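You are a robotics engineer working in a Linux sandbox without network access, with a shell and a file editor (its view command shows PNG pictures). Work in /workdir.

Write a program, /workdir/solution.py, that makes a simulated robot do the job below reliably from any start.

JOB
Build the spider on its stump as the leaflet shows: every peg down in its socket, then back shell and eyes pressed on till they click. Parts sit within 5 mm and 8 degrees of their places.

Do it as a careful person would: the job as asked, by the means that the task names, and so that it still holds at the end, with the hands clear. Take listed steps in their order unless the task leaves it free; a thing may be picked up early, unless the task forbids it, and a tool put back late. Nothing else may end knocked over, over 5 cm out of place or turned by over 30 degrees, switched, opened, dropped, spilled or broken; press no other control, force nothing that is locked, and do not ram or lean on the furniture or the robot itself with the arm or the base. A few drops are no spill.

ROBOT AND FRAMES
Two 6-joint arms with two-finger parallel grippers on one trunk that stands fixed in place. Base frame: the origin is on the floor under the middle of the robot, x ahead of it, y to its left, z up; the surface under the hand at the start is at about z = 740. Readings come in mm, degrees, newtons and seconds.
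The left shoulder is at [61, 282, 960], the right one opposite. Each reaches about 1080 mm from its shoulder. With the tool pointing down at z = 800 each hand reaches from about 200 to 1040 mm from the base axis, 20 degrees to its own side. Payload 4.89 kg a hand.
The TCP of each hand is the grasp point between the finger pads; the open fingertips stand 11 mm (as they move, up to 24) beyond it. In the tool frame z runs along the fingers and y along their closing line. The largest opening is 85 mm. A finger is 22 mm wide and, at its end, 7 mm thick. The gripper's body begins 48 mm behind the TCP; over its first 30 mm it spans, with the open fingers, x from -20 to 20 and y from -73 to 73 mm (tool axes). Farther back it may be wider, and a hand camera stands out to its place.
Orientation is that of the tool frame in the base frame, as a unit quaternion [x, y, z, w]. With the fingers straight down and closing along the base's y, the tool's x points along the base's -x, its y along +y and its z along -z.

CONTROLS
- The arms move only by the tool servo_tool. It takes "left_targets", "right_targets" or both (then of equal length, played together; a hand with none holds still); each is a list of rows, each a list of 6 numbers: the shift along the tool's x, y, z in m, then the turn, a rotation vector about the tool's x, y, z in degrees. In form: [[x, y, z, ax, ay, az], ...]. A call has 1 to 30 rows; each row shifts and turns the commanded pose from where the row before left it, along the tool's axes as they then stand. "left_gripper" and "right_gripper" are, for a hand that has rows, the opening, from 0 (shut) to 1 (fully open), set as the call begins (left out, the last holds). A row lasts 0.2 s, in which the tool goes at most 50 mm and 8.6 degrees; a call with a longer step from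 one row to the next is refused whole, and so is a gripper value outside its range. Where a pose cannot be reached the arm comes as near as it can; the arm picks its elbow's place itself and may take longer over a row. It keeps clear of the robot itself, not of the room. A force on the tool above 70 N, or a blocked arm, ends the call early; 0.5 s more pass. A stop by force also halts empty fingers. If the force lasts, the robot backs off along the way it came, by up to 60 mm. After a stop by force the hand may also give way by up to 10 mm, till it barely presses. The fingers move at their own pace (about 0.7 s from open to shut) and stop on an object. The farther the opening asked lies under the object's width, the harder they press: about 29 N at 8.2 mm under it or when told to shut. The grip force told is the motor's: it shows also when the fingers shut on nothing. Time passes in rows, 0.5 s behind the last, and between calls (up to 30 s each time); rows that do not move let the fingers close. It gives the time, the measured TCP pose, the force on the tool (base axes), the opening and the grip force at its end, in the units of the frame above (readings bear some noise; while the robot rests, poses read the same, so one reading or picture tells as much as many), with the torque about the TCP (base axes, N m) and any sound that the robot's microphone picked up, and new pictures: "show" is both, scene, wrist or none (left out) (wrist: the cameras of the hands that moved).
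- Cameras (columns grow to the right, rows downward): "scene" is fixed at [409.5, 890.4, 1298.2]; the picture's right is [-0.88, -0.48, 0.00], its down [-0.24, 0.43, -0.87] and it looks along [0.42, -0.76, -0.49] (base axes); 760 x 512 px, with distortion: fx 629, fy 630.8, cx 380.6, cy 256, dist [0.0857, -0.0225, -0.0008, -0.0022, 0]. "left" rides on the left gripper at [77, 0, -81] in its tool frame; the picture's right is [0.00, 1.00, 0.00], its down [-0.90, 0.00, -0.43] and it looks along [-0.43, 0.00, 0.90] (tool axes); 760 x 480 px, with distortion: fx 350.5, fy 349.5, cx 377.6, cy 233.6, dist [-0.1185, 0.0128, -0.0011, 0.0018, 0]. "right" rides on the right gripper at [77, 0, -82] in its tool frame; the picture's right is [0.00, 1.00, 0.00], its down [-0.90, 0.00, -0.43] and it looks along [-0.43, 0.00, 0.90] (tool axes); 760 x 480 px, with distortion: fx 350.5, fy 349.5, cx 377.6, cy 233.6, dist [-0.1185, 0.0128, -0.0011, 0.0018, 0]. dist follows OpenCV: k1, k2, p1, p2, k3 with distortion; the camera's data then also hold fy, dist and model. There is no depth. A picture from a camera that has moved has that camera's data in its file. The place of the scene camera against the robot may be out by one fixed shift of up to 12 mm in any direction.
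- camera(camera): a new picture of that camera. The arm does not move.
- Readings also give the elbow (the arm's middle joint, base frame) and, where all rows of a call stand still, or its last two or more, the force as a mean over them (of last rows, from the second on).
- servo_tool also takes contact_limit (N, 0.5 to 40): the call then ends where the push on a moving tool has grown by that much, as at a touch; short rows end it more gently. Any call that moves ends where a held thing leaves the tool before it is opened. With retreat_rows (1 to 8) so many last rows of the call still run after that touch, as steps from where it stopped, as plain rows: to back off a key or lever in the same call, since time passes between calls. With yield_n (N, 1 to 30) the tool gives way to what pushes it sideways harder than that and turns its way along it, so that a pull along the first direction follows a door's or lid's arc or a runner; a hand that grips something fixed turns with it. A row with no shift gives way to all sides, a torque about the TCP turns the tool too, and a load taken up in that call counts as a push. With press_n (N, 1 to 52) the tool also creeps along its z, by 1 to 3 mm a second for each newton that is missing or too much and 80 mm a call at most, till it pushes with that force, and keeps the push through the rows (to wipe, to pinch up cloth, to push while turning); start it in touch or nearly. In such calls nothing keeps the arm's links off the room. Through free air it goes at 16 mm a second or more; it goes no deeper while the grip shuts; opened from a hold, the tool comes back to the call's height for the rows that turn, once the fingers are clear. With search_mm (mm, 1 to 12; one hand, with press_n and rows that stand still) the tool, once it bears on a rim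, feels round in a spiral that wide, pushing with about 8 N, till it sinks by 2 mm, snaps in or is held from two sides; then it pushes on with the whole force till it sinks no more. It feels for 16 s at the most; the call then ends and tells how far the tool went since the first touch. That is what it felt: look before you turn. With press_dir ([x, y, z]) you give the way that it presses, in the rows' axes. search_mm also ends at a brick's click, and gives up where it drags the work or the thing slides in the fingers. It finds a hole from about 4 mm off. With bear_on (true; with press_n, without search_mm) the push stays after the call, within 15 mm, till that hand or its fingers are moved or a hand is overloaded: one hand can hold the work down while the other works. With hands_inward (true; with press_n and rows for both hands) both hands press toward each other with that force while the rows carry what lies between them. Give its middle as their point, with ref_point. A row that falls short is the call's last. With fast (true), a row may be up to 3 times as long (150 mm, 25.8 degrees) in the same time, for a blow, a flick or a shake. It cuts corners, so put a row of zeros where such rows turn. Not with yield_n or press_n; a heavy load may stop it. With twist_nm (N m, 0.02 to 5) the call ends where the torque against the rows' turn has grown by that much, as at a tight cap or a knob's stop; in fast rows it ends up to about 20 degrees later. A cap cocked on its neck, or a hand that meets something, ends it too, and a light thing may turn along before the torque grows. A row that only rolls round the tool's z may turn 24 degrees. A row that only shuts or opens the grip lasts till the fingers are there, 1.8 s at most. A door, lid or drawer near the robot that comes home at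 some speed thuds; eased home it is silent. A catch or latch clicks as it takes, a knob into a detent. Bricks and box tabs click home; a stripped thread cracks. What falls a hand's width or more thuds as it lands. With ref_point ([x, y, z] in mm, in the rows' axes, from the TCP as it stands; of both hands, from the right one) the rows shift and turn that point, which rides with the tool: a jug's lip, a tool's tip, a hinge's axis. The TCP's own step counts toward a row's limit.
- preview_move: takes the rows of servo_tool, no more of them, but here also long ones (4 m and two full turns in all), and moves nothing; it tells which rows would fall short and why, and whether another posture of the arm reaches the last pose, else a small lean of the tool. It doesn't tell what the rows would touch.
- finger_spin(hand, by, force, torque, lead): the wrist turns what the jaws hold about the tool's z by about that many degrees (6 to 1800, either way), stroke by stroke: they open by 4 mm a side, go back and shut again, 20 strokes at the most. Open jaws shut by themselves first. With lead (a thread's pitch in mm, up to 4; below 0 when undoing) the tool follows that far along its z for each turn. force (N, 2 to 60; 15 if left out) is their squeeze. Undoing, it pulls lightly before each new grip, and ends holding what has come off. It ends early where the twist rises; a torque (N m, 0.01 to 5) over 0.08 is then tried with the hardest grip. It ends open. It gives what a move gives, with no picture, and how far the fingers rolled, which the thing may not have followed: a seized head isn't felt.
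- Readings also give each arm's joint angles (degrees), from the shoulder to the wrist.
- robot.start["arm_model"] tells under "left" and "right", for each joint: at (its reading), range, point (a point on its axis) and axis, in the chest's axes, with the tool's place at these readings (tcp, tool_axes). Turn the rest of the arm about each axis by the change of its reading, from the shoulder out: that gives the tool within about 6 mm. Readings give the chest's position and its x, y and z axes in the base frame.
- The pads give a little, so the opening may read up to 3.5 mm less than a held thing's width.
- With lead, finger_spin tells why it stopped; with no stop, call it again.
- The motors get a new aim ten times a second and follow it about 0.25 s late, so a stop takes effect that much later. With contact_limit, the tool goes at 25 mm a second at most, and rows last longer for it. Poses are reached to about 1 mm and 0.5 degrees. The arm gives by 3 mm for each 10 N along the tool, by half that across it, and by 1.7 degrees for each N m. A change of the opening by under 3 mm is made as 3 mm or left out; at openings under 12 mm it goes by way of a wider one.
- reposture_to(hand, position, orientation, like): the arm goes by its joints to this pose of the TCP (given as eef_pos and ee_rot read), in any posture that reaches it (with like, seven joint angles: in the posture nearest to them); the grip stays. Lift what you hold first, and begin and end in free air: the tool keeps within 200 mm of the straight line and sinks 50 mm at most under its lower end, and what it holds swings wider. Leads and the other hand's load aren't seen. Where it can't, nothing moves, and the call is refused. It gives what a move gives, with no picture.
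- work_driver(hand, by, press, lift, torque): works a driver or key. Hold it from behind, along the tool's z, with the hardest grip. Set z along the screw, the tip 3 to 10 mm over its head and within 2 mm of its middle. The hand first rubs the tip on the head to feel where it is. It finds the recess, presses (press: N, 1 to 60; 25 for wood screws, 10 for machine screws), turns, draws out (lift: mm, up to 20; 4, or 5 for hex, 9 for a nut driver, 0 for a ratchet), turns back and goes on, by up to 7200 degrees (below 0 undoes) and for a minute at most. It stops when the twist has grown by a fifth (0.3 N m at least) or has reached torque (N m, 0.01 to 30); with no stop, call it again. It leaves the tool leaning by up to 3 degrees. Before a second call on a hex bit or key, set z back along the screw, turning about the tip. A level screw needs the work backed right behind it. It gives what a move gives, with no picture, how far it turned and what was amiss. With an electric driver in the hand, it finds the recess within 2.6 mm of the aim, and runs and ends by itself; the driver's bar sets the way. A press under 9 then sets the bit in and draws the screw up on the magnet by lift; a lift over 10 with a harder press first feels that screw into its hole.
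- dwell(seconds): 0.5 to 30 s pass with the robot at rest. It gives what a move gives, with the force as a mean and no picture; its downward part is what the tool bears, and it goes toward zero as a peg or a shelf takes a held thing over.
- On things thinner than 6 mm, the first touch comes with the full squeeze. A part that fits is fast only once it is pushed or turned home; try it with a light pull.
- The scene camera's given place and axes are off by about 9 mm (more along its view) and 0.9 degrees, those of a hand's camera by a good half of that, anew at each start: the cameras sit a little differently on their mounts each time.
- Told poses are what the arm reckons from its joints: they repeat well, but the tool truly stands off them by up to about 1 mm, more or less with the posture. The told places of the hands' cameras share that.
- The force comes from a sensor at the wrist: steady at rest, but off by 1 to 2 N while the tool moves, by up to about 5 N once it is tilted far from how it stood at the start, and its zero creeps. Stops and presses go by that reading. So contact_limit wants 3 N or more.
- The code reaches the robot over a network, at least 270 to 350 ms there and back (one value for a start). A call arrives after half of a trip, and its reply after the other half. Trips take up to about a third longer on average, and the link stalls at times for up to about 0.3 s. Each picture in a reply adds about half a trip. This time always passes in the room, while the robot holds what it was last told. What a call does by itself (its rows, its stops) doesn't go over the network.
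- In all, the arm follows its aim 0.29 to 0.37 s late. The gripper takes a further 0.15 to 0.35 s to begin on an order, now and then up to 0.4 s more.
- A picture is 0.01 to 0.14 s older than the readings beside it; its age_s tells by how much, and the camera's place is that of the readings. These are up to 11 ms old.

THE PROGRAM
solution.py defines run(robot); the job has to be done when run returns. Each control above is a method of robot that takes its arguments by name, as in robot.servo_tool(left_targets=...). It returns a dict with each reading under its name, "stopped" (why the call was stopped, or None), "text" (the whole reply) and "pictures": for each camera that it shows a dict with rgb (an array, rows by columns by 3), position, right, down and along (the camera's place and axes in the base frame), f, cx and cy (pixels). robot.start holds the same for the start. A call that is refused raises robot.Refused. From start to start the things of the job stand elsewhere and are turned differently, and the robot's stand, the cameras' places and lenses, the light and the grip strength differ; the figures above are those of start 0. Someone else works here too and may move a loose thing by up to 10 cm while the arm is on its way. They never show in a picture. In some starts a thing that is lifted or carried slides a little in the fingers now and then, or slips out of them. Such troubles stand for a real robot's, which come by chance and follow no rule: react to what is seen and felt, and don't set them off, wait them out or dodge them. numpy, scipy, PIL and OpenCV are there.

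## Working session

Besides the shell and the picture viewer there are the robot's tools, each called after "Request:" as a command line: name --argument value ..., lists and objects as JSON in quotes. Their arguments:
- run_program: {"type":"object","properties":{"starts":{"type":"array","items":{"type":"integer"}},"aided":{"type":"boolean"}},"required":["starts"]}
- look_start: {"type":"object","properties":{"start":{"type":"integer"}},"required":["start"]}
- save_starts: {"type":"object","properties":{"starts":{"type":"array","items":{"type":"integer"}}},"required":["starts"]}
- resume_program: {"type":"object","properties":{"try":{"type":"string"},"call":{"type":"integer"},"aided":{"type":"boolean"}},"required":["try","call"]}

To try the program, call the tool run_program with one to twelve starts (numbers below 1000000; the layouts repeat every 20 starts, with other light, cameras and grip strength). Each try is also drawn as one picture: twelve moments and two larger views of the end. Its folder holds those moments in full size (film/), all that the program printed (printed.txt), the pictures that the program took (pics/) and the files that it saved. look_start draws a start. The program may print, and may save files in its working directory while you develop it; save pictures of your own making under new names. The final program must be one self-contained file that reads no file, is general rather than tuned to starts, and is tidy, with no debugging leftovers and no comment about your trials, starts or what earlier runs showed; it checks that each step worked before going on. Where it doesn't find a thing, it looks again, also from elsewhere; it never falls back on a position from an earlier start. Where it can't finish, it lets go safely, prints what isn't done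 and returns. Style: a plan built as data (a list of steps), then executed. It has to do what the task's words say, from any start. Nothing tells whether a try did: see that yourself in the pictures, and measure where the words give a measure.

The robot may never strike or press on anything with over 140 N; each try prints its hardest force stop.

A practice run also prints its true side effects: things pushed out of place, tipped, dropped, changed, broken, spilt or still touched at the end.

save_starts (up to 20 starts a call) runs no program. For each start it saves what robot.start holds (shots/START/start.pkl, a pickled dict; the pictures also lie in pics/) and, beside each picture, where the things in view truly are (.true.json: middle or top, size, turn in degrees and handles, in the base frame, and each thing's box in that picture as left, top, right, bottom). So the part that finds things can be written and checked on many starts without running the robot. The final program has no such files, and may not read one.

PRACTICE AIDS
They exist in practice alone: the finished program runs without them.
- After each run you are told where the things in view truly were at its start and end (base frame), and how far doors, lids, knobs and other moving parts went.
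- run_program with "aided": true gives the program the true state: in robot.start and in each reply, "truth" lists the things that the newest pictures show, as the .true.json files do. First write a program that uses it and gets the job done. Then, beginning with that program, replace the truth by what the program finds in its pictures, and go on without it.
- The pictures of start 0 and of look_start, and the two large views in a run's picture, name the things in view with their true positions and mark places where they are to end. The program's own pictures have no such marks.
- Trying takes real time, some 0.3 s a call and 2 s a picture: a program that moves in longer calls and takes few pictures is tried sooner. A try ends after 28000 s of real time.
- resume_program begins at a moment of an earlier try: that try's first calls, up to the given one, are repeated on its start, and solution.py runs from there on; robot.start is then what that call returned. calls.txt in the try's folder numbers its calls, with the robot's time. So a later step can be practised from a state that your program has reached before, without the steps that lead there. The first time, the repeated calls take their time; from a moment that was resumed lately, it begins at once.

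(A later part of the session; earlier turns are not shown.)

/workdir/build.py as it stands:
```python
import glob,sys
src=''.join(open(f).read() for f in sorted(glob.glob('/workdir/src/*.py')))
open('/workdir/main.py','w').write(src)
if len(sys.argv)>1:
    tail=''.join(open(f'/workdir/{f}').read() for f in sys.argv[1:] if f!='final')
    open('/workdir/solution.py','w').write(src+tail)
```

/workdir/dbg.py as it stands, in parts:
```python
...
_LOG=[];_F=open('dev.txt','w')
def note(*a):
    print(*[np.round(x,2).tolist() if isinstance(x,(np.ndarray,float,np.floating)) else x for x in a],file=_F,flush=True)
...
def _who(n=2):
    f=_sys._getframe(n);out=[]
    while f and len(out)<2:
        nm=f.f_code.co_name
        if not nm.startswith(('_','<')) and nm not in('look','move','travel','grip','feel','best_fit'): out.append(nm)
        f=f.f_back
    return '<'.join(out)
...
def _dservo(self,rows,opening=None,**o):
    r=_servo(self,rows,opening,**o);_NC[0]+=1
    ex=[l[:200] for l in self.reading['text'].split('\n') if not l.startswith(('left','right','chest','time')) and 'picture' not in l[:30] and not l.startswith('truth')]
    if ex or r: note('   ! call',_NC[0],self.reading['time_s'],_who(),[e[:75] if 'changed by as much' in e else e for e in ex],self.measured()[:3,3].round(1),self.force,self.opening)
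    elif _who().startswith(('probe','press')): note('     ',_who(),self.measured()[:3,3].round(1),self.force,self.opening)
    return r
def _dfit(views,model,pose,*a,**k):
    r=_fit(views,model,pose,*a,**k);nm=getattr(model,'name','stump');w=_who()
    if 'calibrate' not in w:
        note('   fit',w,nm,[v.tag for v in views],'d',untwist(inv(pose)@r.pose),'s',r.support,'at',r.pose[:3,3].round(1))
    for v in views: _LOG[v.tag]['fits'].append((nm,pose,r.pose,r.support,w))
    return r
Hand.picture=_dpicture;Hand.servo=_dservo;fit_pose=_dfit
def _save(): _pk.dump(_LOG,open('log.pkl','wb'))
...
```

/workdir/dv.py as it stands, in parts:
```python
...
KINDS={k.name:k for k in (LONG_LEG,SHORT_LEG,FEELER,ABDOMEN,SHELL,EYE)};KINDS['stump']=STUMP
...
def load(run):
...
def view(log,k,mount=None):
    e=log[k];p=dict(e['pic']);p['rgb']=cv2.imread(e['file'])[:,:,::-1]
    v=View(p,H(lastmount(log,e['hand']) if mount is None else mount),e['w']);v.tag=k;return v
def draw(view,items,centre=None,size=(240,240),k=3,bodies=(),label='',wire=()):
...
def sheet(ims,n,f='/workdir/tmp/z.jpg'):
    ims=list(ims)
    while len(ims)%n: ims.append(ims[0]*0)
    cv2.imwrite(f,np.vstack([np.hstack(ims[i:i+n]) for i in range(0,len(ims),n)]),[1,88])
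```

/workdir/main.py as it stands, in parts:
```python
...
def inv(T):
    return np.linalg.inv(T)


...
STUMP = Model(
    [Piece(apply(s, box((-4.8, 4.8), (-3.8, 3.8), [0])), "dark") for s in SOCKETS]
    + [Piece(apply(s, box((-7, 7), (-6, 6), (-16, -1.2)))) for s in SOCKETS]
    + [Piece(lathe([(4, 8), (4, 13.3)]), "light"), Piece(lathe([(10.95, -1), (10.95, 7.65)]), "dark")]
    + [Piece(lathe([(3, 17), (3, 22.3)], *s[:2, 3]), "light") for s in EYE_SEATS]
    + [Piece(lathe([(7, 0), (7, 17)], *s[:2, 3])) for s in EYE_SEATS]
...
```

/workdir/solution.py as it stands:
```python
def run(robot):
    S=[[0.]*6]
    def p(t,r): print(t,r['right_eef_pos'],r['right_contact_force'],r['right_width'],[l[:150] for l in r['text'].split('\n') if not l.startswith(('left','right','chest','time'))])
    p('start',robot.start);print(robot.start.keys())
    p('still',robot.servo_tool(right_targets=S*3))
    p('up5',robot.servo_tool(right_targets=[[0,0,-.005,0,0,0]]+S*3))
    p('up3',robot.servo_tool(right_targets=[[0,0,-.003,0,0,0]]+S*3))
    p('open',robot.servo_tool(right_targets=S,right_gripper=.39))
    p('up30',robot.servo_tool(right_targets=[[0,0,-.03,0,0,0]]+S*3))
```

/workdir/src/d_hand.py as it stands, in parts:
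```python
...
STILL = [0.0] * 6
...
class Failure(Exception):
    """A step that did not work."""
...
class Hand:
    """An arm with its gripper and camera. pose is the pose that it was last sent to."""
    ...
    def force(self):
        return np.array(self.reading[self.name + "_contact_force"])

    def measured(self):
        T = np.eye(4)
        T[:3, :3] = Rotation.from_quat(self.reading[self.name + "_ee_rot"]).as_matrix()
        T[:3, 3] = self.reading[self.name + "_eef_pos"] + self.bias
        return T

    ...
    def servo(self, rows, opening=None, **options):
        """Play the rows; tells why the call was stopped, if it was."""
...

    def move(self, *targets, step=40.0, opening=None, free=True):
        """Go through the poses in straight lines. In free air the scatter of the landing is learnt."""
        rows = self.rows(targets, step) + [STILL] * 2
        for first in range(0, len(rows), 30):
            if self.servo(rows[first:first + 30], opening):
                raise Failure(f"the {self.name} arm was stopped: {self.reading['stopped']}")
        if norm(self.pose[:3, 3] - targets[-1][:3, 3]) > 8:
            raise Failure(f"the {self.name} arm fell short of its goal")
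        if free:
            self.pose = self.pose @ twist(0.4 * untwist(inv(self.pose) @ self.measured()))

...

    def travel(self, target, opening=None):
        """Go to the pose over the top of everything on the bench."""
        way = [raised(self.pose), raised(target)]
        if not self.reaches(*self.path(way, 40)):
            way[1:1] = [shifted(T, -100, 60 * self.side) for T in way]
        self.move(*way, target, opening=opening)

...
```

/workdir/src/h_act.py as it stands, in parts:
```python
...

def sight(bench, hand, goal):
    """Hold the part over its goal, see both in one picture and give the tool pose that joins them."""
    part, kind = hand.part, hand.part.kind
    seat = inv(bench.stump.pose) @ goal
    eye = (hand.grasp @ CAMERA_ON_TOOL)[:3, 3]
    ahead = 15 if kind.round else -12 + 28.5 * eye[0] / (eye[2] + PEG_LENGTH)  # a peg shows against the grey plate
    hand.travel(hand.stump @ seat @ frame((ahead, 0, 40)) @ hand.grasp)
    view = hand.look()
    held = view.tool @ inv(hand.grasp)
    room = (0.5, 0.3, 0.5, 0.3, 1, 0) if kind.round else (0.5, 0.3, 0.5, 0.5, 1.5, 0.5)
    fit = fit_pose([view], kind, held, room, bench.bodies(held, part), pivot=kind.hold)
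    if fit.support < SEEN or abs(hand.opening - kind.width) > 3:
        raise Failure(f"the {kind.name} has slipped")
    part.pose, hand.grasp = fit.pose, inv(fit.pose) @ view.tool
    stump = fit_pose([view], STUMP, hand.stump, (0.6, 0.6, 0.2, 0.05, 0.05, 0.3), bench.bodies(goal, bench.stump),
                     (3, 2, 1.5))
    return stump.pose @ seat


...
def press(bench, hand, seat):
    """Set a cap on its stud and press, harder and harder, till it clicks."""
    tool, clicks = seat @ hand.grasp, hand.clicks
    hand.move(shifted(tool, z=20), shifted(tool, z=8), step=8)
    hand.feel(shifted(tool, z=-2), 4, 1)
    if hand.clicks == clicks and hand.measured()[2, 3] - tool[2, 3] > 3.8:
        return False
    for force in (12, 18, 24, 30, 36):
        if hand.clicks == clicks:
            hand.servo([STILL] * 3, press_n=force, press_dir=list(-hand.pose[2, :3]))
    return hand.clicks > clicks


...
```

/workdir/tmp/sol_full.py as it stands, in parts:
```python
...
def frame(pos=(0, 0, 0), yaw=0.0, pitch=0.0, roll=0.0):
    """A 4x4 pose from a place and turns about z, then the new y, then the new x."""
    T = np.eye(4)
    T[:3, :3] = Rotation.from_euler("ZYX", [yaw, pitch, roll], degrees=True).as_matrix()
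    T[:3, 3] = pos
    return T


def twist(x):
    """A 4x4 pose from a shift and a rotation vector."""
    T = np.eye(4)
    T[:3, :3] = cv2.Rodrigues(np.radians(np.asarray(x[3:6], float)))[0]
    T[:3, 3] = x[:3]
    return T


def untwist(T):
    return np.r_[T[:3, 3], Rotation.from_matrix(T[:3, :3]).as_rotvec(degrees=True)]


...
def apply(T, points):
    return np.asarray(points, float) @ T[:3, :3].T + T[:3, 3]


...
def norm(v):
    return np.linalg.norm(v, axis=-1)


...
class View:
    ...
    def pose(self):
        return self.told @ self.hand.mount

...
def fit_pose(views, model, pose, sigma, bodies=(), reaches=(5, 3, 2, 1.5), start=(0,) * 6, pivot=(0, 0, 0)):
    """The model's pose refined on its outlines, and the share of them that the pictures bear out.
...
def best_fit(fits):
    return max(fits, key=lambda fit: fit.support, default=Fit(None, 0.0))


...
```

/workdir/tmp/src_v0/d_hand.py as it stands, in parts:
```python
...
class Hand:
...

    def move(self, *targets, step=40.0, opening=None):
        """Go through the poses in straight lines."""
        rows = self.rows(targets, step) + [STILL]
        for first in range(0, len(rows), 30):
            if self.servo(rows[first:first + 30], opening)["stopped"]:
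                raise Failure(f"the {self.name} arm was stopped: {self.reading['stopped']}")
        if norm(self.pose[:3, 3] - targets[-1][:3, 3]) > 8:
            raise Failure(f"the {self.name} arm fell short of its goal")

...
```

```bash
cd /workdir && python3 - <<'E'
p='src/d_hand.py';s=open(p).read()
a=s.index('        rows = self.rows(targets, step) + [STILL] * 2');b=s.index('        if free:')
s=s[:a]+'''        for way in (targets, targets[-1:]):
            rows = self.rows(way, step) + [STILL] * 2
            for first in range(0, len(rows), 30):
                if self.servo(rows[first:first + 30], opening):
                    raise Failure(f"the {self.name} arm was stopped: {self.reading['stopped']}")
            if norm(self.pose[:3, 3] - targets[-1][:3, 3]) < 2:
                break
        else:
            raise Failure(f"the {self.name} arm fell short of its goal")
'''+s[b:]
s=s.replace('''        if free:
            self.pose = self.pose @ twist(0.4 *''','''        self.pose = self.pose @ twist(0.4 *''').replace("step=40.0, opening=None, free=True)","step=40.0, opening=None)")
s=s.replace('"""Go through the poses in straight lines. In free air the scatter of the landing is learnt."""','"""Go through the poses in straight lines, in free air, and learn from where the tool lands."""')
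s=s.replace('''    def travel(self''','''    def push(self, force):
        """Press straight down with a force, then ease off."""
        rest, down = self.force[2], -self.pose[2, :3]
        self.servo([STILL] * 3, press_n=force, press_dir=list(down))
        for _ in range(3):
            if self.force[2] - rest > 2:
                self.servo([np.r_[-down * (self.force[2] - rest) / 2000, 0, 0, 0]] + [STILL] * 3)
        self.pose = self.measured()

    def travel(self''')
open(p,'w').write(s)
p='src/h_act.py';s=open(p).read()
s=s.replace("            hand.servo([STILL] * 3, press_n=force, press_dir=list(-hand.pose[2, :3]))","            hand.push(force)")
a=s.index("    held = view.tool @ inv(hand.grasp)");b=s.index("    stump = fit_pose([view], STUMP")
s=s[:a]+"    see_held(bench, hand, view)\n"+s[b:]
s=s.replace('''def sight(''','''def see_held(bench, hand, view):
    """Find how the part now lies in the fingers."""
    part, kind = hand.part, hand.part.kind
    held = view.tool @ inv(hand.grasp)
    bodies, spin = bench.bodies(held, part), not kind.round
    fit = fit_pose([view], kind, held, (0.5, 0.3, 0.5, 0.5, 1.5, 0.5 * spin), bodies, pivot=kind.hold)
    if fit.support < 0.62:
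        slides = [(0, 0, -drop, 0, turn, 0) for drop in (0, 3, 6, 10) for turn in (0, 3, -3, 7, -7, 12, -12, 18, -18, 25)]
        wide = best_fit(fit_pose([view], kind, held, (2, 0.5, 5, 1, 12, spin), bodies, start=slide, pivot=kind.hold)
                        for slide in slides)
        fit = wide if wide.support > fit.support + 0.08 else fit
    if fit.support < 0.4 or abs(hand.opening - kind.width) > 3:
        raise Failure(f"the {kind.name} has slipped")
    part.pose, hand.grasp = fit.pose, inv(fit.pose) @ view.tool


def sight(''')
open(p,'w').write(s)
p='dbg.py';s=open(p).read()
s=s.replace("elif _who().startswith(('probe','press'))","elif _who().startswith(('probe','press','push'))")
s=s.replace("    if 'calibrate' not in w:\n","    if 'calibrate' not in w and 'find_parts' not in w and 'start' not in k:\n")
s=s.replace("Hand.picture=_dpicture","""_held=see_held
def see_held(bench,hand,view,*a):
    g=hand.grasp
    try: return _held(bench,hand,view,*a)
    finally:
        c=frame(hand.part.kind.hold);note('   HELD',hand.part.kind.name,view.tag,untwist(inv(c)@g@inv(hand.grasp)@c),max(f[3] for f in _LOG[view.tag]['fits']))
Hand.picture=_dpicture""")
open(p,'w').write(s)
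E
cat > rep.py <<'E'
import sys,re,glob
for d in sys.argv[1:]:
  for f in sorted(glob.glob(f'/workdir/runs/{d}*/dev.txt')):
    L=open(f).read().split('\n');out=[];ok=0
    for i,l in enumerate(L):
        m=re.match(r'   HELD (.*?) (\d+) (\[.*?\]) ([\d.]+)',l)
        if m:
            d=eval(m[3]);n=0
            for q in L[i+1:]:
                if q.startswith('['):break
                n+=q.startswith('      pr')
            big=max(map(abs,d[:3]))>.8 or abs(d[4])>1.5 or float(m[4])<.6
            if big or (m[1][:2] not in('ba','ey') and n<9): out.append(f"{m[1][:2]}{m[2]}:{float(m[4]):.2f}({d[0]:.1f},{d[1]:.1f},{d[2]:.1f},{d[4]:.1f})n{n}")
            else: ok+=1
        if l.startswith('   !') and 'snap' not in l and 'changed by as much' not in l: out.append('\n     '+l[4:200]+'\n    ')
    print('==',f.split('/')[-2],'plain',ok,'snaps',sum('snap' in l for l in L),' '.join(out),'|',open(f[:-7]+'printed.txt').read().split('Not done')[0][-200:].strip())
E
python3 build.py dbg.py && python3 -c "import solution"; rm -f dev.txt
```

```text
(no output)
```

Request:
run_program --starts '[10,13,14,15,16,18,19,4]' --aided true

```text
start 10: the program ran to its end; ended at 859 s after 354 calls; force stops 0; side effects: none; picture: runs/013_start10/film.png
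truly, at the start (base frame, mm): long spider leg middle [832.0, 296.0, 783.0], turned 0.0 degrees; long spider leg middle [832.0, 386.0, 783.0], turned 0.0 degrees; long spider leg middle [832.0, -244.0, 783.0], turned 0.0 degrees; long spider leg middle [832.0, -334.0, 783.0], turned 0.0 degrees; short spider leg middle [823.0, 251.0, 779.0], turned 0.0 degrees; short spider leg middle [823.0, 341.0, 779.0], turned 0.0 degrees; short spider leg middle [823.0, -199.0, 779.0], turned 0.0 degrees; short spider leg middle [823.0, -289.0, 779.0], turned 0.0 degrees; spider feeler middle [803.0, 206.0, 775.0], turned 0.0 degrees; spider feeler middle [803.0, -154.0, 775.0], turned 0.0 degrees; spider abdomen middle [824.0, 456.0, 794.0], turned 0.0 degrees; back shell middle [649.0, -58.0, 755.0], turned -97.0 degrees; spider eye middle [716.0, 20.0, 748.0], turned 87.0 degrees; spider eye middle [903.0, -113.0, 748.0], turned 120.0 degrees
truly, at the end (base frame, mm): long spider leg middle [886.0, 80.0, 783.0], turned 42.0 degrees; long spider leg middle [886.0, -29.0, 783.0], turned -42.0 degrees; long spider leg middle [764.0, -29.0, 783.0], turned -138.0 degrees; long spider leg middle [764.0, 81.0, 783.0], turned 138.0 degrees; short spider leg middle [805.0, 96.0, 779.0], turned 106.0 degrees; short spider leg middle [845.0, 96.0, 779.0], turned 74.0 degrees; short spider leg middle [845.0, -45.0, 779.0], turned -74.0 degrees; short spider leg middle [805.0, -45.0, 779.0], turned -106.0 degrees; spider feeler middle [730.0, 6.0, 775.0], turned -174.0 degrees; spider feeler middle [730.0, 45.0, 775.0], turned 174.0 degrees; spider abdomen middle [891.0, 26.0, 792.0], turned 0.0 degrees; back shell middle [825.0, 26.0, 804.0], turned -115.0 degrees; spider eye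 middle [679.0, -230.0, 748.0], turned 87.0 degrees; spider eye middle [870.0, -69.0, 748.0], turned 118.0 degrees; spider leaflet middle [1090.0, 90.0, 873.0], turned -90.0 degrees
Stopped: no hand can get at the eye. Not done: press on the eyes; check the whole spider; take the hands away

start 13: the program ran to its end; ended at 172 s after 52 calls; force stops 0; side effects: sp belly is still touched; picture: runs/013_start13/film.png
truly, at the start (base frame, mm): long spider leg middle [832.0, 246.0, 783.0], turned 0.0 degrees; long spider leg middle [832.0, 336.0, 783.0], turned 0.0 degrees; long spider leg middle [832.0, -294.0, 783.0], turned 0.0 degrees; long spider leg middle [832.0, -384.0, 783.0], turned 0.0 degrees; short spider leg middle [823.0, 201.0, 779.0], turned 0.0 degrees; short spider leg middle [823.0, 291.0, 779.0], turned 0.0 degrees; short spider leg middle [823.0, -249.0, 779.0], turned 0.0 degrees; short spider leg middle [823.0, -339.0, 779.0], turned 0.0 degrees; spider feeler middle [803.0, 156.0, 775.0], turned 0.0 degrees; spider feeler middle [803.0, -204.0, 775.0], turned 0.0 degrees; spider abdomen middle [824.0, 406.0, 794.0], turned 0.0 degrees; back shell middle [625.0, -418.0, 755.0], turned -135.0 degrees; spider eye middle [894.0, -421.0, 748.0], turned -38.0 degrees; spider eye middle [808.0, -475.0, 748.0], turned -104.0 degrees
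truly, at the end (base frame, mm): long spider leg middle [832.0, 246.0, 783.0], turned 0.0 degrees; long spider leg middle [832.0, 336.0, 783.0], turned 0.0 degrees; long spider leg middle [832.0, -294.0, 783.0], turned 0.0 degrees; long spider leg middle [832.0, -384.0, 783.0], turned 0.0 degrees; short spider leg middle [823.0, 201.0, 779.0], turned 0.0 degrees; short spider leg middle [823.0, 291.0, 779.0], turned 0.0 degrees; short spider leg middle [823.0, -249.0, 779.0], turned 0.0 degrees; short spider leg middle [823.0, -339.0, 779.0], turned 0.0 degrees; spider feeler middle [803.0, 156.0, 775.0], turned 0.0 degrees; spider feeler middle [803.0, -204.0, 775.0], turned 0.0 degrees; spider abdomen middle [859.0, -25.0, 835.0], turned 4.0 degrees; back shell middle [625.0, -418.0, 755.0], turned -135.0 degrees; spider eye middle [894.0, -421.0, 748.0], turned -38.0 degrees; spider eye middle [808.0, -475.0, 748.0], turned -104.0 degrees; spider leaflet middle [1116.0, -8.0, 873.0], turned -74.0 degrees
Stopped: the abdomen has slipped. Not done: fit the abdomen; fit the long legs; fit the short legs; fit the feelers; check that every peg is down; press on the back shell; press on the eyes; check the whole spider; take the hands away

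start 14: the program ran to its end; ended at 1060 s after 446 calls; force stops 0; side effects: none; picture: runs/013_start14/film.png
truly, at the start (base frame, mm): long spider leg middle [832.0, 396.0, 783.0], turned 0.0 degrees; long spider leg middle [832.0, 486.0, 783.0], turned 0.0 degrees; long spider leg middle [832.0, -144.0, 783.0], turned 0.0 degrees; long spider leg middle [832.0, -234.0, 783.0], turned 0.0 degrees; short spider leg middle [823.0, 351.0, 779.0], turned 0.0 degrees; short spider leg middle [823.0, 441.0, 779.0], turned 0.0 degrees; short spider leg middle [823.0, -99.0, 779.0], turned 0.0 degrees; short spider leg middle [823.0, -189.0, 779.0], turned 0.0 degrees; spider feeler middle [803.0, 306.0, 775.0], turned 0.0 degrees; spider feeler middle [803.0, -54.0, 775.0], turned 0.0 degrees; spider abdomen middle [824.0, 556.0, 794.0], turned 0.0 degrees; back shell middle [698.0, 37.0, 755.0], turned 143.0 degrees; spider eye middle [788.0, -332.0, 748.0], turned -119.0 degrees; spider eye middle [881.0, -274.0, 748.0], turned -83.0 degrees; spider leaflet middle [1041.0, 256.0, 873.0], turned -91.0 degrees
truly, at the end (base frame, mm): long spider leg middle [764.0, 181.0, 783.0], turned 138.0 degrees; long spider leg middle [886.0, 180.0, 783.0], turned 42.0 degrees; long spider leg middle [886.0, 70.0, 783.0], turned -42.0 degrees; long spider leg middle [764.0, 71.0, 783.0], turned -138.0 degrees; short spider leg middle [845.0, 196.0, 779.0], turned 74.0 degrees; short spider leg middle [805.0, 196.0, 779.0], turned 106.0 degrees; short spider leg middle [845.0, 55.0, 779.0], turned -74.0 degrees; short spider leg middle [805.0, 55.0, 779.0], turned -106.0 degrees; spider feeler middle [730.0, 107.0, 775.0], turned -174.0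 degrees; spider feeler middle [730.0, 145.0, 775.0], turned 174.0 degrees; spider abdomen middle [891.0, 126.0, 793.0], turned 0.0 degrees; back shell middle [825.0, 126.0, 804.0], turned 143.0 degrees; spider eye middle [779.0, 113.0, 807.0], turned 171.0 degrees; spider eye middle [779.0, 138.0, 807.0], turned -21.0 degrees; clip box middle [658.0, -723.0, 754.0], turned -86.0 degrees; shipping label middle [765.0, -708.0, 815.0], turned -90.0 degrees
The spider is built.

start 15: the program ran to its end; ended at 897 s after 381 calls; force stops 0; side effects: sp feeler0 is still touched; picture: runs/013_start15/film.png
truly, at the start (base frame, mm): long spider leg middle [832.0, 296.0, 783.0], turned 0.0 degrees; long spider leg middle [832.0, 386.0, 783.0], turned 0.0 degrees; long spider leg middle [832.0, -244.0, 783.0], turned 0.0 degrees; long spider leg middle [832.0, -334.0, 783.0], turned 0.0 degrees; short spider leg middle [823.0, 251.0, 779.0], turned 0.0 degrees; short spider leg middle [823.0, 341.0, 779.0], turned 0.0 degrees; short spider leg middle [823.0, -199.0, 779.0], turned 0.0 degrees; short spider leg middle [823.0, -289.0, 779.0], turned 0.0 degrees; spider feeler middle [803.0, 206.0, 775.0], turned 0.0 degrees; spider feeler middle [803.0, -154.0, 775.0], turned 0.0 degrees; spider abdomen middle [824.0, 456.0, 794.0], turned 0.0 degrees; back shell middle [678.0, -122.0, 755.0], turned -45.0 degrees; spider eye middle [601.0, -295.0, 748.0], turned -67.0 degrees; spider eye middle [1010.0, -257.0, 748.0], turned 10.0 degrees
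truly, at the end (base frame, mm): long spider leg middle [886.0, 82.0, 783.0], turned 43.0 degrees; long spider leg middle [764.0, 81.0, 783.0], turned 138.0 degrees; long spider leg middle [886.0, -29.0, 783.0], turned -42.0 degrees; long spider leg middle [764.0, -29.0, 783.0], turned -138.0 degrees; short spider leg middle [805.0, 96.0, 779.0], turned 106.0 degrees; short spider leg middle [845.0, 96.0, 779.0], turned 74.0 degrees; short spider leg middle [845.0, -44.0, 779.0], turned -74.0 degrees; short spider leg middle [805.0, -44.0, 779.0], turned -106.0 degrees; spider feeler middle [733.0, 7.0, 801.0], turned -175.0 degrees; spider feeler middle [730.0, 45.0, 775.0], turned 174.0 degrees; spider abdomen middle [891.0, 26.0, 792.0], turned 0.0 degrees; back shell middle [678.0, -122.0, 755.0], turned -45.0 degrees; spider eye middle [601.0, -295.0, 748.0], turned -67.0 degrees; spider eye middle [1010.0, -257.0, 748.0], turned 10.0 degrees; spider leaflet middle [1086.0, 20.0, 873.0], turned -77.0 degrees
Stopped: the feeler would not go on. Not done: fit the feelers; check that every peg is down; press on the back shell; press on the eyes; check the whole spider; take the hands away

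start 16: the program ran to its end; ended at 765 s after 314 calls; force stops 0; side effects: none; picture: runs/013_start16/film.png
truly, at the start (base frame, mm): long spider leg middle [832.0, 346.0, 783.0], turned 0.0 degrees; long spider leg middle [832.0, 436.0, 783.0], turned 0.0 degrees; long spider leg middle [832.0, -194.0, 783.0], turned 0.0 degrees; long spider leg middle [832.0, -284.0, 783.0], turned 0.0 degrees; short spider leg middle [823.0, 301.0, 779.0], turned 0.0 degrees; short spider leg middle [823.0, 391.0, 779.0], turned 0.0 degrees; short spider leg middle [823.0, -149.0, 779.0], turned 0.0 degrees; short spider leg middle [823.0, -239.0, 779.0], turned 0.0 degrees; spider feeler middle [803.0, 256.0, 775.0], turned 0.0 degrees; spider feeler middle [803.0, -104.0, 775.0], turned 0.0 degrees; spider abdomen middle [824.0, 506.0, 794.0], turned 0.0 degrees; back shell middle [924.0, -420.0, 755.0], turned 115.0 degrees; spider eye middle [832.0, -418.0, 748.0], turned 86.0 degrees; spider eye middle [879.0, -85.0, 748.0], turned 140.0 degrees
truly, at the end (base frame, mm): long spider leg middle [886.0, 131.0, 783.0], turned 42.0 degrees; long spider leg middle [886.0, 21.0, 783.0], turned -42.0 degrees; long spider leg middle [764.0, 21.0, 783.0], turned -138.0 degrees; long spider leg middle [764.0, 131.0, 783.0], turned 138.0 degrees; short spider leg middle [845.0, 146.0, 779.0], turned 74.0 degrees; short spider leg middle [805.0, 146.0, 779.0], turned 106.0 degrees; short spider leg middle [805.0, 6.0, 779.0], turned -106.0 degrees; short spider leg middle [845.0, 6.0, 779.0], turned -74.0 degrees; spider feeler middle [730.0, 56.0, 775.0], turned -174.0 degrees; spider feeler middle [730.0, 96.0, 775.0], turned 174.0 degrees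; spider abdomen middle [891.0, 76.0, 792.0], turned 0.0 degrees; back shell middle [898.0, -145.0, 755.0], turned 117.0 degrees; spider eye middle [832.0, -418.0, 748.0], turned 86.0 degrees; spider eye middle [879.0, -85.0, 748.0], turned 140.0 degrees; spider leaflet middle [1127.0, 30.0, 873.0], turned -97.0 degrees; glue bottle middle [1210.0, -344.0, 827.0], turned -80.0 degrees
Stopped: the right arm was stopped: stopped in row 12 (right hand): the held thing left the tool; the commanded pose is now the measured one. Not done: press on the back shell; press on the eyes; check the whole spider; take the hands away

start 18: the program ran to its end; ended at 938 s after 383 calls; force stops 0; side effects: none; picture: runs/013_start18/film.png
truly, at the start (base frame, mm): long spider leg middle [832.0, 396.0, 783.0], turned 0.0 degrees; long spider leg middle [832.0, 486.0, 783.0], turned 0.0 degrees; long spider leg middle [832.0, -144.0, 783.0], turned 0.0 degrees; long spider leg middle [832.0, -234.0, 783.0], turned 0.0 degrees; short spider leg middle [823.0, 351.0, 779.0], turned 0.0 degrees; short spider leg middle [823.0, 441.0, 779.0], turned 0.0 degrees; short spider leg middle [823.0, -99.0, 779.0], turned 0.0 degrees; short spider leg middle [823.0, -189.0, 779.0], turned 0.0 degrees; spider feeler middle [803.0, 306.0, 775.0], turned 0.0 degrees; spider feeler middle [803.0, -54.0, 775.0], turned 0.0 degrees; spider abdomen middle [824.0, 556.0, 794.0], turned 0.0 degrees; back shell middle [689.0, -254.0, 755.0], turned 79.0 degrees; spider eye middle [859.0, -264.0, 748.0], turned -171.0 degrees; spider eye middle [931.0, -264.0, 748.0], turned -111.0 degrees; spider leaflet middle [1035.0, 169.0, 873.0], turned -81.0 degrees
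truly, at the end (base frame, mm): long spider leg middle [886.0, 70.0, 783.0], turned -42.0 degrees; long spider leg middle [764.0, 180.0, 783.0], turned 138.0 degrees; long spider leg middle [886.0, 180.0, 783.0], turned 42.0 degrees; long spider leg middle [764.0, 71.0, 783.0], turned -138.0 degrees; short spider leg middle [845.0, 196.0, 779.0], turned 74.0 degrees; short spider leg middle [805.0, 196.0, 779.0], turned 106.0 degrees; short spider leg middle [845.0, 55.0, 779.0], turned -73.0 degrees; short spider leg middle [805.0, 55.0, 779.0], turned -106.0 degrees; spider feeler middle [730.0, 106.0, 775.0], turned -174.0 degrees; spider feeler middle [730.0, 145.0, 775.0], turned 174.0 degrees; spider abdomen middle [891.0, 126.0, 792.0], turned 0.0 degrees; back shell middle [825.0, 126.0, 804.0], turned 108.0 degrees; spider eye middle [779.0, 113.0, 807.0], turned 99.0 degrees; spider eye middle [779.0, 138.0, 807.0], turned -66.0 degrees; clip box middle [658.0, -723.0, 754.0], turned -86.0 degrees; shipping label middle [765.0, -708.0, 815.0], turned -90.0 degrees
The spider is built.

start 19: the program ran to its end; ended at 1042 s after 416 calls; force stops 0; side effects: none; picture: runs/013_start19/film.png
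truly, at the start (base frame, mm): long spider leg middle [832.0, 396.0, 783.0], turned 0.0 degrees; long spider leg middle [832.0, 486.0, 783.0], turned 0.0 degrees; long spider leg middle [832.0, -144.0, 783.0], turned 0.0 degrees; long spider leg middle [832.0, -234.0, 783.0], turned 0.0 degrees; short spider leg middle [823.0, 351.0, 779.0], turned 0.0 degrees; short spider leg middle [823.0, 441.0, 779.0], turned 0.0 degrees; short spider leg middle [823.0, -99.0, 779.0], turned 0.0 degrees; short spider leg middle [823.0, -189.0, 779.0], turned 0.0 degrees; spider feeler middle [803.0, 306.0, 775.0], turned 0.0 degrees; spider feeler middle [803.0, -54.0, 775.0], turned 0.0 degrees; spider abdomen middle [824.0, 556.0, 794.0], turned 0.0 degrees; back shell middle [682.0, -379.0, 755.0], turned 29.0 degrees; spider eye middle [960.0, -63.0, 748.0], turned -16.0 degrees; spider eye middle [878.0, 43.0, 748.0], turned -45.0 degrees
truly, at the end (base frame, mm): long spider leg middle [886.0, 71.0, 783.0], turned -42.0 degrees; long spider leg middle [764.0, 181.0, 783.0], turned 138.0 degrees; long spider leg middle [886.0, 181.0, 783.0], turned 42.0 degrees; long spider leg middle [764.0, 71.0, 783.0], turned -138.0 degrees; short spider leg middle [845.0, 196.0, 779.0], turned 74.0 degrees; short spider leg middle [805.0, 196.0, 779.0], turned 106.0 degrees; short spider leg middle [845.0, 55.0, 779.0], turned -74.0 degrees; short spider leg middle [805.0, 55.0, 779.0], turned -106.0 degrees; spider feeler middle [730.0, 106.0, 775.0], turned -174.0 degrees; spider feeler middle [730.0, 145.0, 775.0], turned 174.0 degrees; spider abdomen middle [891.0, 126.0, 793.0], turned 0.0 degrees; back shell middle [825.0, 126.0, 804.0], turned 28.0 degrees; spider eye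 middle [779.0, 138.0, 807.0], turned 38.0 degrees; spider eye middle [779.0, 113.0, 807.0], turned -95.0 degrees; shipping label middle [765.0, -708.0, 815.0], turned -90.0 degrees; clip box middle [658.0, -723.0, 754.0], turned -86.0 degrees
The spider is built.

start 4: the program ran to its end; ended at 1040 s after 421 calls; force stops 0; side effects: none; picture: runs/013_start4/film.png
truly, at the start (base frame, mm): long spider leg middle [832.0, 396.0, 783.0], turned 0.0 degrees; long spider leg middle [832.0, 486.0, 783.0], turned 0.0 degrees; long spider leg middle [832.0, -144.0, 783.0], turned 0.0 degrees; long spider leg middle [832.0, -234.0, 783.0], turned 0.0 degrees; short spider leg middle [823.0, 351.0, 779.0], turned 0.0 degrees; short spider leg middle [823.0, 441.0, 779.0], turned 0.0 degrees; short spider leg middle [823.0, -99.0, 779.0], turned 0.0 degrees; short spider leg middle [823.0, -189.0, 779.0], turned 0.0 degrees; spider feeler middle [803.0, 306.0, 775.0], turned 0.0 degrees; spider feeler middle [803.0, -54.0, 775.0], turned 0.0 degrees; spider abdomen middle [824.0, 556.0, 794.0], turned 0.0 degrees; back shell middle [685.0, -85.0, 755.0], turned -69.0 degrees; spider eye middle [875.0, -358.0, 748.0], turned 151.0 degrees; spider eye middle [1097.0, -310.0, 748.0], turned -64.0 degrees
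truly, at the end (base frame, mm): long spider leg middle [886.0, 180.0, 783.0], turned 42.0 degrees; long spider leg middle [764.0, 180.0, 783.0], turned 138.0 degrees; long spider leg middle [886.0, 71.0, 783.0], turned -42.0 degrees; long spider leg middle [764.0, 71.0, 783.0], turned -138.0 degrees; short spider leg middle [805.0, 196.0, 779.0], turned 106.0 degrees; short spider leg middle [845.0, 196.0, 779.0], turned 74.0 degrees; short spider leg middle [845.0, 55.0, 779.0], turned -74.0 degrees; short spider leg middle [805.0, 55.0, 779.0], turned -106.0 degrees; spider feeler middle [730.0, 106.0, 775.0], turned -174.0 degrees; spider feeler middle [730.0, 145.0, 775.0], turned 174.0 degrees; spider abdomen middle [891.0, 125.0, 792.0], turned 0.0 degrees; back shell middle [825.0, 126.0, 804.0], turned -69.0 degrees; spider eye middle [779.0, 138.0, 807.0], turned -141.0 degrees; spider eye middle [779.0, 113.0, 807.0], turned -127.0 degrees; clip box middle [658.0, -723.0, 754.0], turned -86.0 degrees; shipping label middle [765.0, -708.0, 815.0], turned -90.0 degrees
The spider is built.
```

```bash
cd /workdir; python3 rep.py 013; python3 - <<'E'
from dv import *
l=load('013_start13')
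for k in range(len(l)-3,len(l)): print(k,l[k]['w'],[(t['centre'],t['yaw'],t['tilt']) for t in l[k]['truth'] if 'abd' in t['name']])
ims=[]
for k in range(len(l)-3,len(l)):
    f=max(l[k]['fits'],key=lambda f:f[3]);ims.append(draw(view(l,k),[(KINDS[f[0]],f[2])],None,(400,480),1,label=str(k)))
l=load('013_start16')
for k in range(len(l)-1,len(l)):
    f=max(l[k]['fits'],key=lambda f:f[3]);ims.append(draw(view(l,k),[(KINDS[f[0]],f[2])],None,(400,480),1,label=str(k)))
sheet(ims,4)
E
```

```text
== 013_start10 plain 12 snaps 1 sh69:0.71(-0.3,0.2,-0.4,2.7)n10 ba87:0.75(-1.1,-0.1,-0.8,0.8)n1 ba88:0.79(-0.1,0.1,-0.8,-0.9)n1 | Stopped: no hand can get at the eye.
== 013_start13 plain 0 snaps 0 ab26:0.39(0.0,0.0,0.0,-0.0)n0 | Stopped: the abdomen has slipped.
== 013_start14 plain 23 snaps 3 lo44:0.75(1.6,-0.1,-5.1,2.4)n10 lo49:0.73(0.6,-0.2,-2.2,1.1)n10 ey101:0.69(-0.7,0.0,0.9,-0.8)n1 | The spider is built.
== 013_start15 plain 10 snaps 0 fe77:0.71(3.5,-0.2,-3.7,0.7)n6 fe78:0.68(0.1,-0.0,-0.1,0.0)n7 fe79:0.69(0.1,0.0,-0.0,0.1)n7 fe80:0.72(0.0,-0.0,-0.1,0.0)n7 fe81:0.74(0.1,-0.0,-0.1,0.1)n7 fe82:0.74(0.1,-0.0,-0.0,0.1)n7 fe83:0.71(0.0,-0.0,-0.1,0.5)n7 fe84:0.70(0.1,0.0,0.0,0.2)n6 fe85:0.73(-0.0,0.0,-0.0,0.0)n7 fe86:0.70(-0.0,-0.0,-0.0,-0.0)n7 | Stopped: the feeler would not go on.
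== 013_start16 plain 10 snaps 0 fe71:0.84(1.2,-0.1,-3.9,0.9)n10 
      call 314 765.2 sight<place ['heard: thud', 'stopped in row 12 (right hand): the held thing left the tool; the commanded pose is now the measured one'] [874.6, -78.3, 924.1] [-0.5, 0.1, 0.2] 0.0
     | Stopped: the right arm was stopped: stopped in row 12 (right hand): the held thing left the tool; the commanded pose is now the measured one.
== 013_start18 plain 16 snaps 3  | The spider is built.
== 013_start19 plain 18 snaps 3 ey96:0.73(-1.2,0.1,1.3,-1.7)n1 | The spider is built.
== 013_start4 plain 14 snaps 3 ab25:0.51(-0.2,-0.4,0.8,-0.1)n10 lo45:0.78(0.2,-0.1,-4.2,0.8)n10 | The spider is built.
24 61.2 [([824.0, 406.0, 794.0], 0.0, 0)]
25 47.7 [([824.0, 406.0, 794.0], 0.0, 0)]
26 46.7 [([859.0, -25.0, 835.0], 4.0, 8)]
```

View /workdir/tmp/z.jpg

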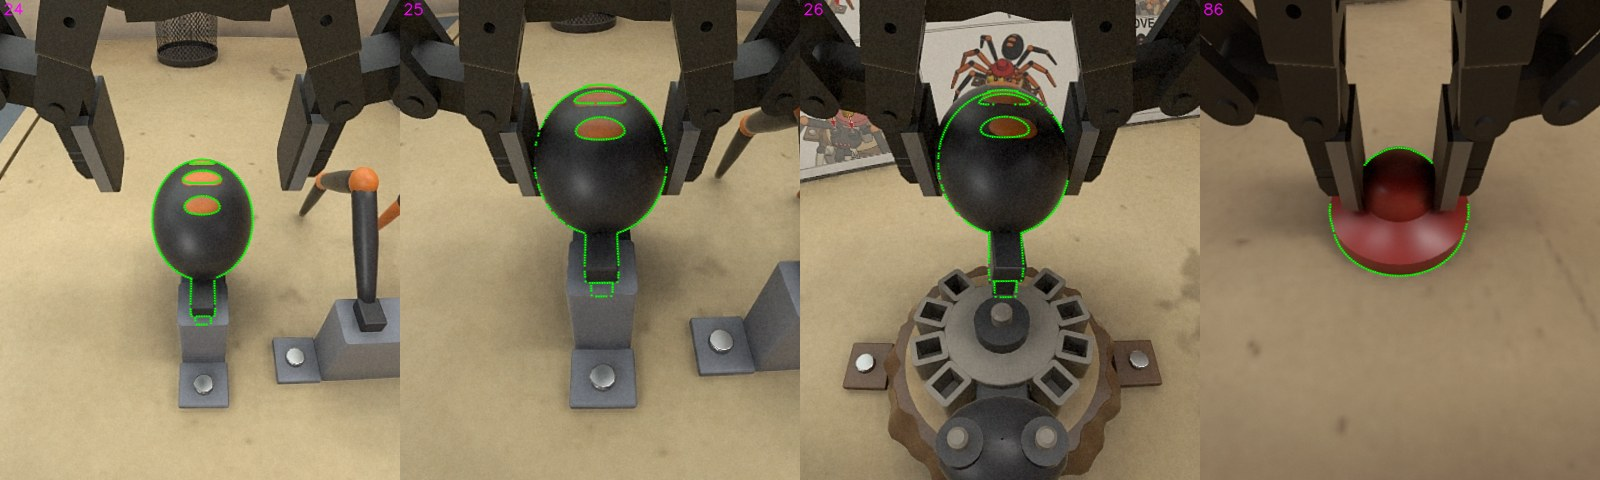

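```bash
cd /workdir && grep -A12 'HELD feeler 77' runs/013_start15/dev.txt | cut -c1-170; python3 - <<'E'
from dv import *
l=load('013_start15')
for k in (71,72,73,76,77,78): print(k,l[k]['w'],[(t['centre'],t['yaw'],t['tilt']) for t in l[k]['truth'] if 'feel' in t['name']], apply(max([f for f in l[k]['fits'] if f[0]=='feeler'],key=lambda f:f[3])[2],(23,0,-6.5)))
ims=[]
for k in (72,76,77,86):
    f=max([f for f in l[k]['fits'] if f[0]=='feeler'],key=lambda f:f[3]);ims.append(draw(view(l,k),[(KINDS[f[0]],f[2])],apply(f[2],(15,0,5)),(130,220),3,label=str(k)))
sheet(ims,4)
E
```

```text
   HELD feeler 77 [3.52, -0.19, -3.68, -0.15, 0.7, 0.48] 0.71
   fit sight<place stump [77] d [0.03, 0.07, -0.0, -0.0, 0.0, -0.01] s 0.67 at [825.9, 26.6, 782.6]
      probe<place [736.2, 7.7, 829.0] [-0.7, 0.2, 0.7] 10.0
      probe<place [736.2, 7.7, 829.1] [-0.8, 0.4, 0.8] 10.0
      probe<place [736.3, 7.7, 826.9] [-0.5, 0.7, 0.9] 10.0
      probe<place [736.6, 7.8, 825.3] [-0.8, 0.5, 0.7] 10.0
      probe<place [736.5, 7.8, 824.2] [-0.7, 0.3, 0.7] 10.0
      probe<place [736.5, 7.7, 823.2] [-0.1, 0.0, 3.1] 10.0
[78] call 294 sight<place left 725.3 [758.3, 9.6, 855.9] w 10.0
   fit see_held<see_held feeler [78] d [0.05, -0.01, -0.07, 0.02, 0.03, -0.01] s 0.68 at [775.5, 11.8, 822.9]
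   HELD feeler 78 [0.06, -0.02, -0.08, 0.02, 0.03, -0.01] 0.68
   fit sight<place stump [78] d [0.1, 0.32, 0.0, -0.0, 0.0, -0.03] s 0.68 at [826.0, 26.8, 782.6]
      probe<place [736.7, 8.5, 829.4] [-0.4, 0.1, 1.0] 10.0
71 10.0 [([803.0, 206.0, 775.0], 0.0, 2), ([803.0, -154.0, 775.0], 0.0, 2)] [ 803.46 -155.14  774.88]
72 10.0 [([803.0, 206.0, 775.0], 0.0, 2), ([752.0, 43.0, 816.0], 174.0, 0)] [752.66  42.17 816.28]
73 10.0 [([803.0, 206.0, 775.0], 0.0, 2), ([730.0, 46.0, 776.0], 174.0, 0)] [731.23  44.67 776.9 ]
76 10.0 [([803.0, 206.0, 775.0], 0.0, 2), ([730.0, 45.0, 775.0], 174.0, 2)] [804.34 206.52 775.05]
77 10.0 [([752.0, 8.0, 817.0], -174.0, 1), ([730.0, 45.0, 775.0], 174.0, 2)] [748.92   8.82 812.72]
78 10.0 [([755.0, 9.0, 820.0], -174.0, 0), ([730.0, 45.0, 775.0], 174.0, 2)] [752.67   9.43 816.35]
```

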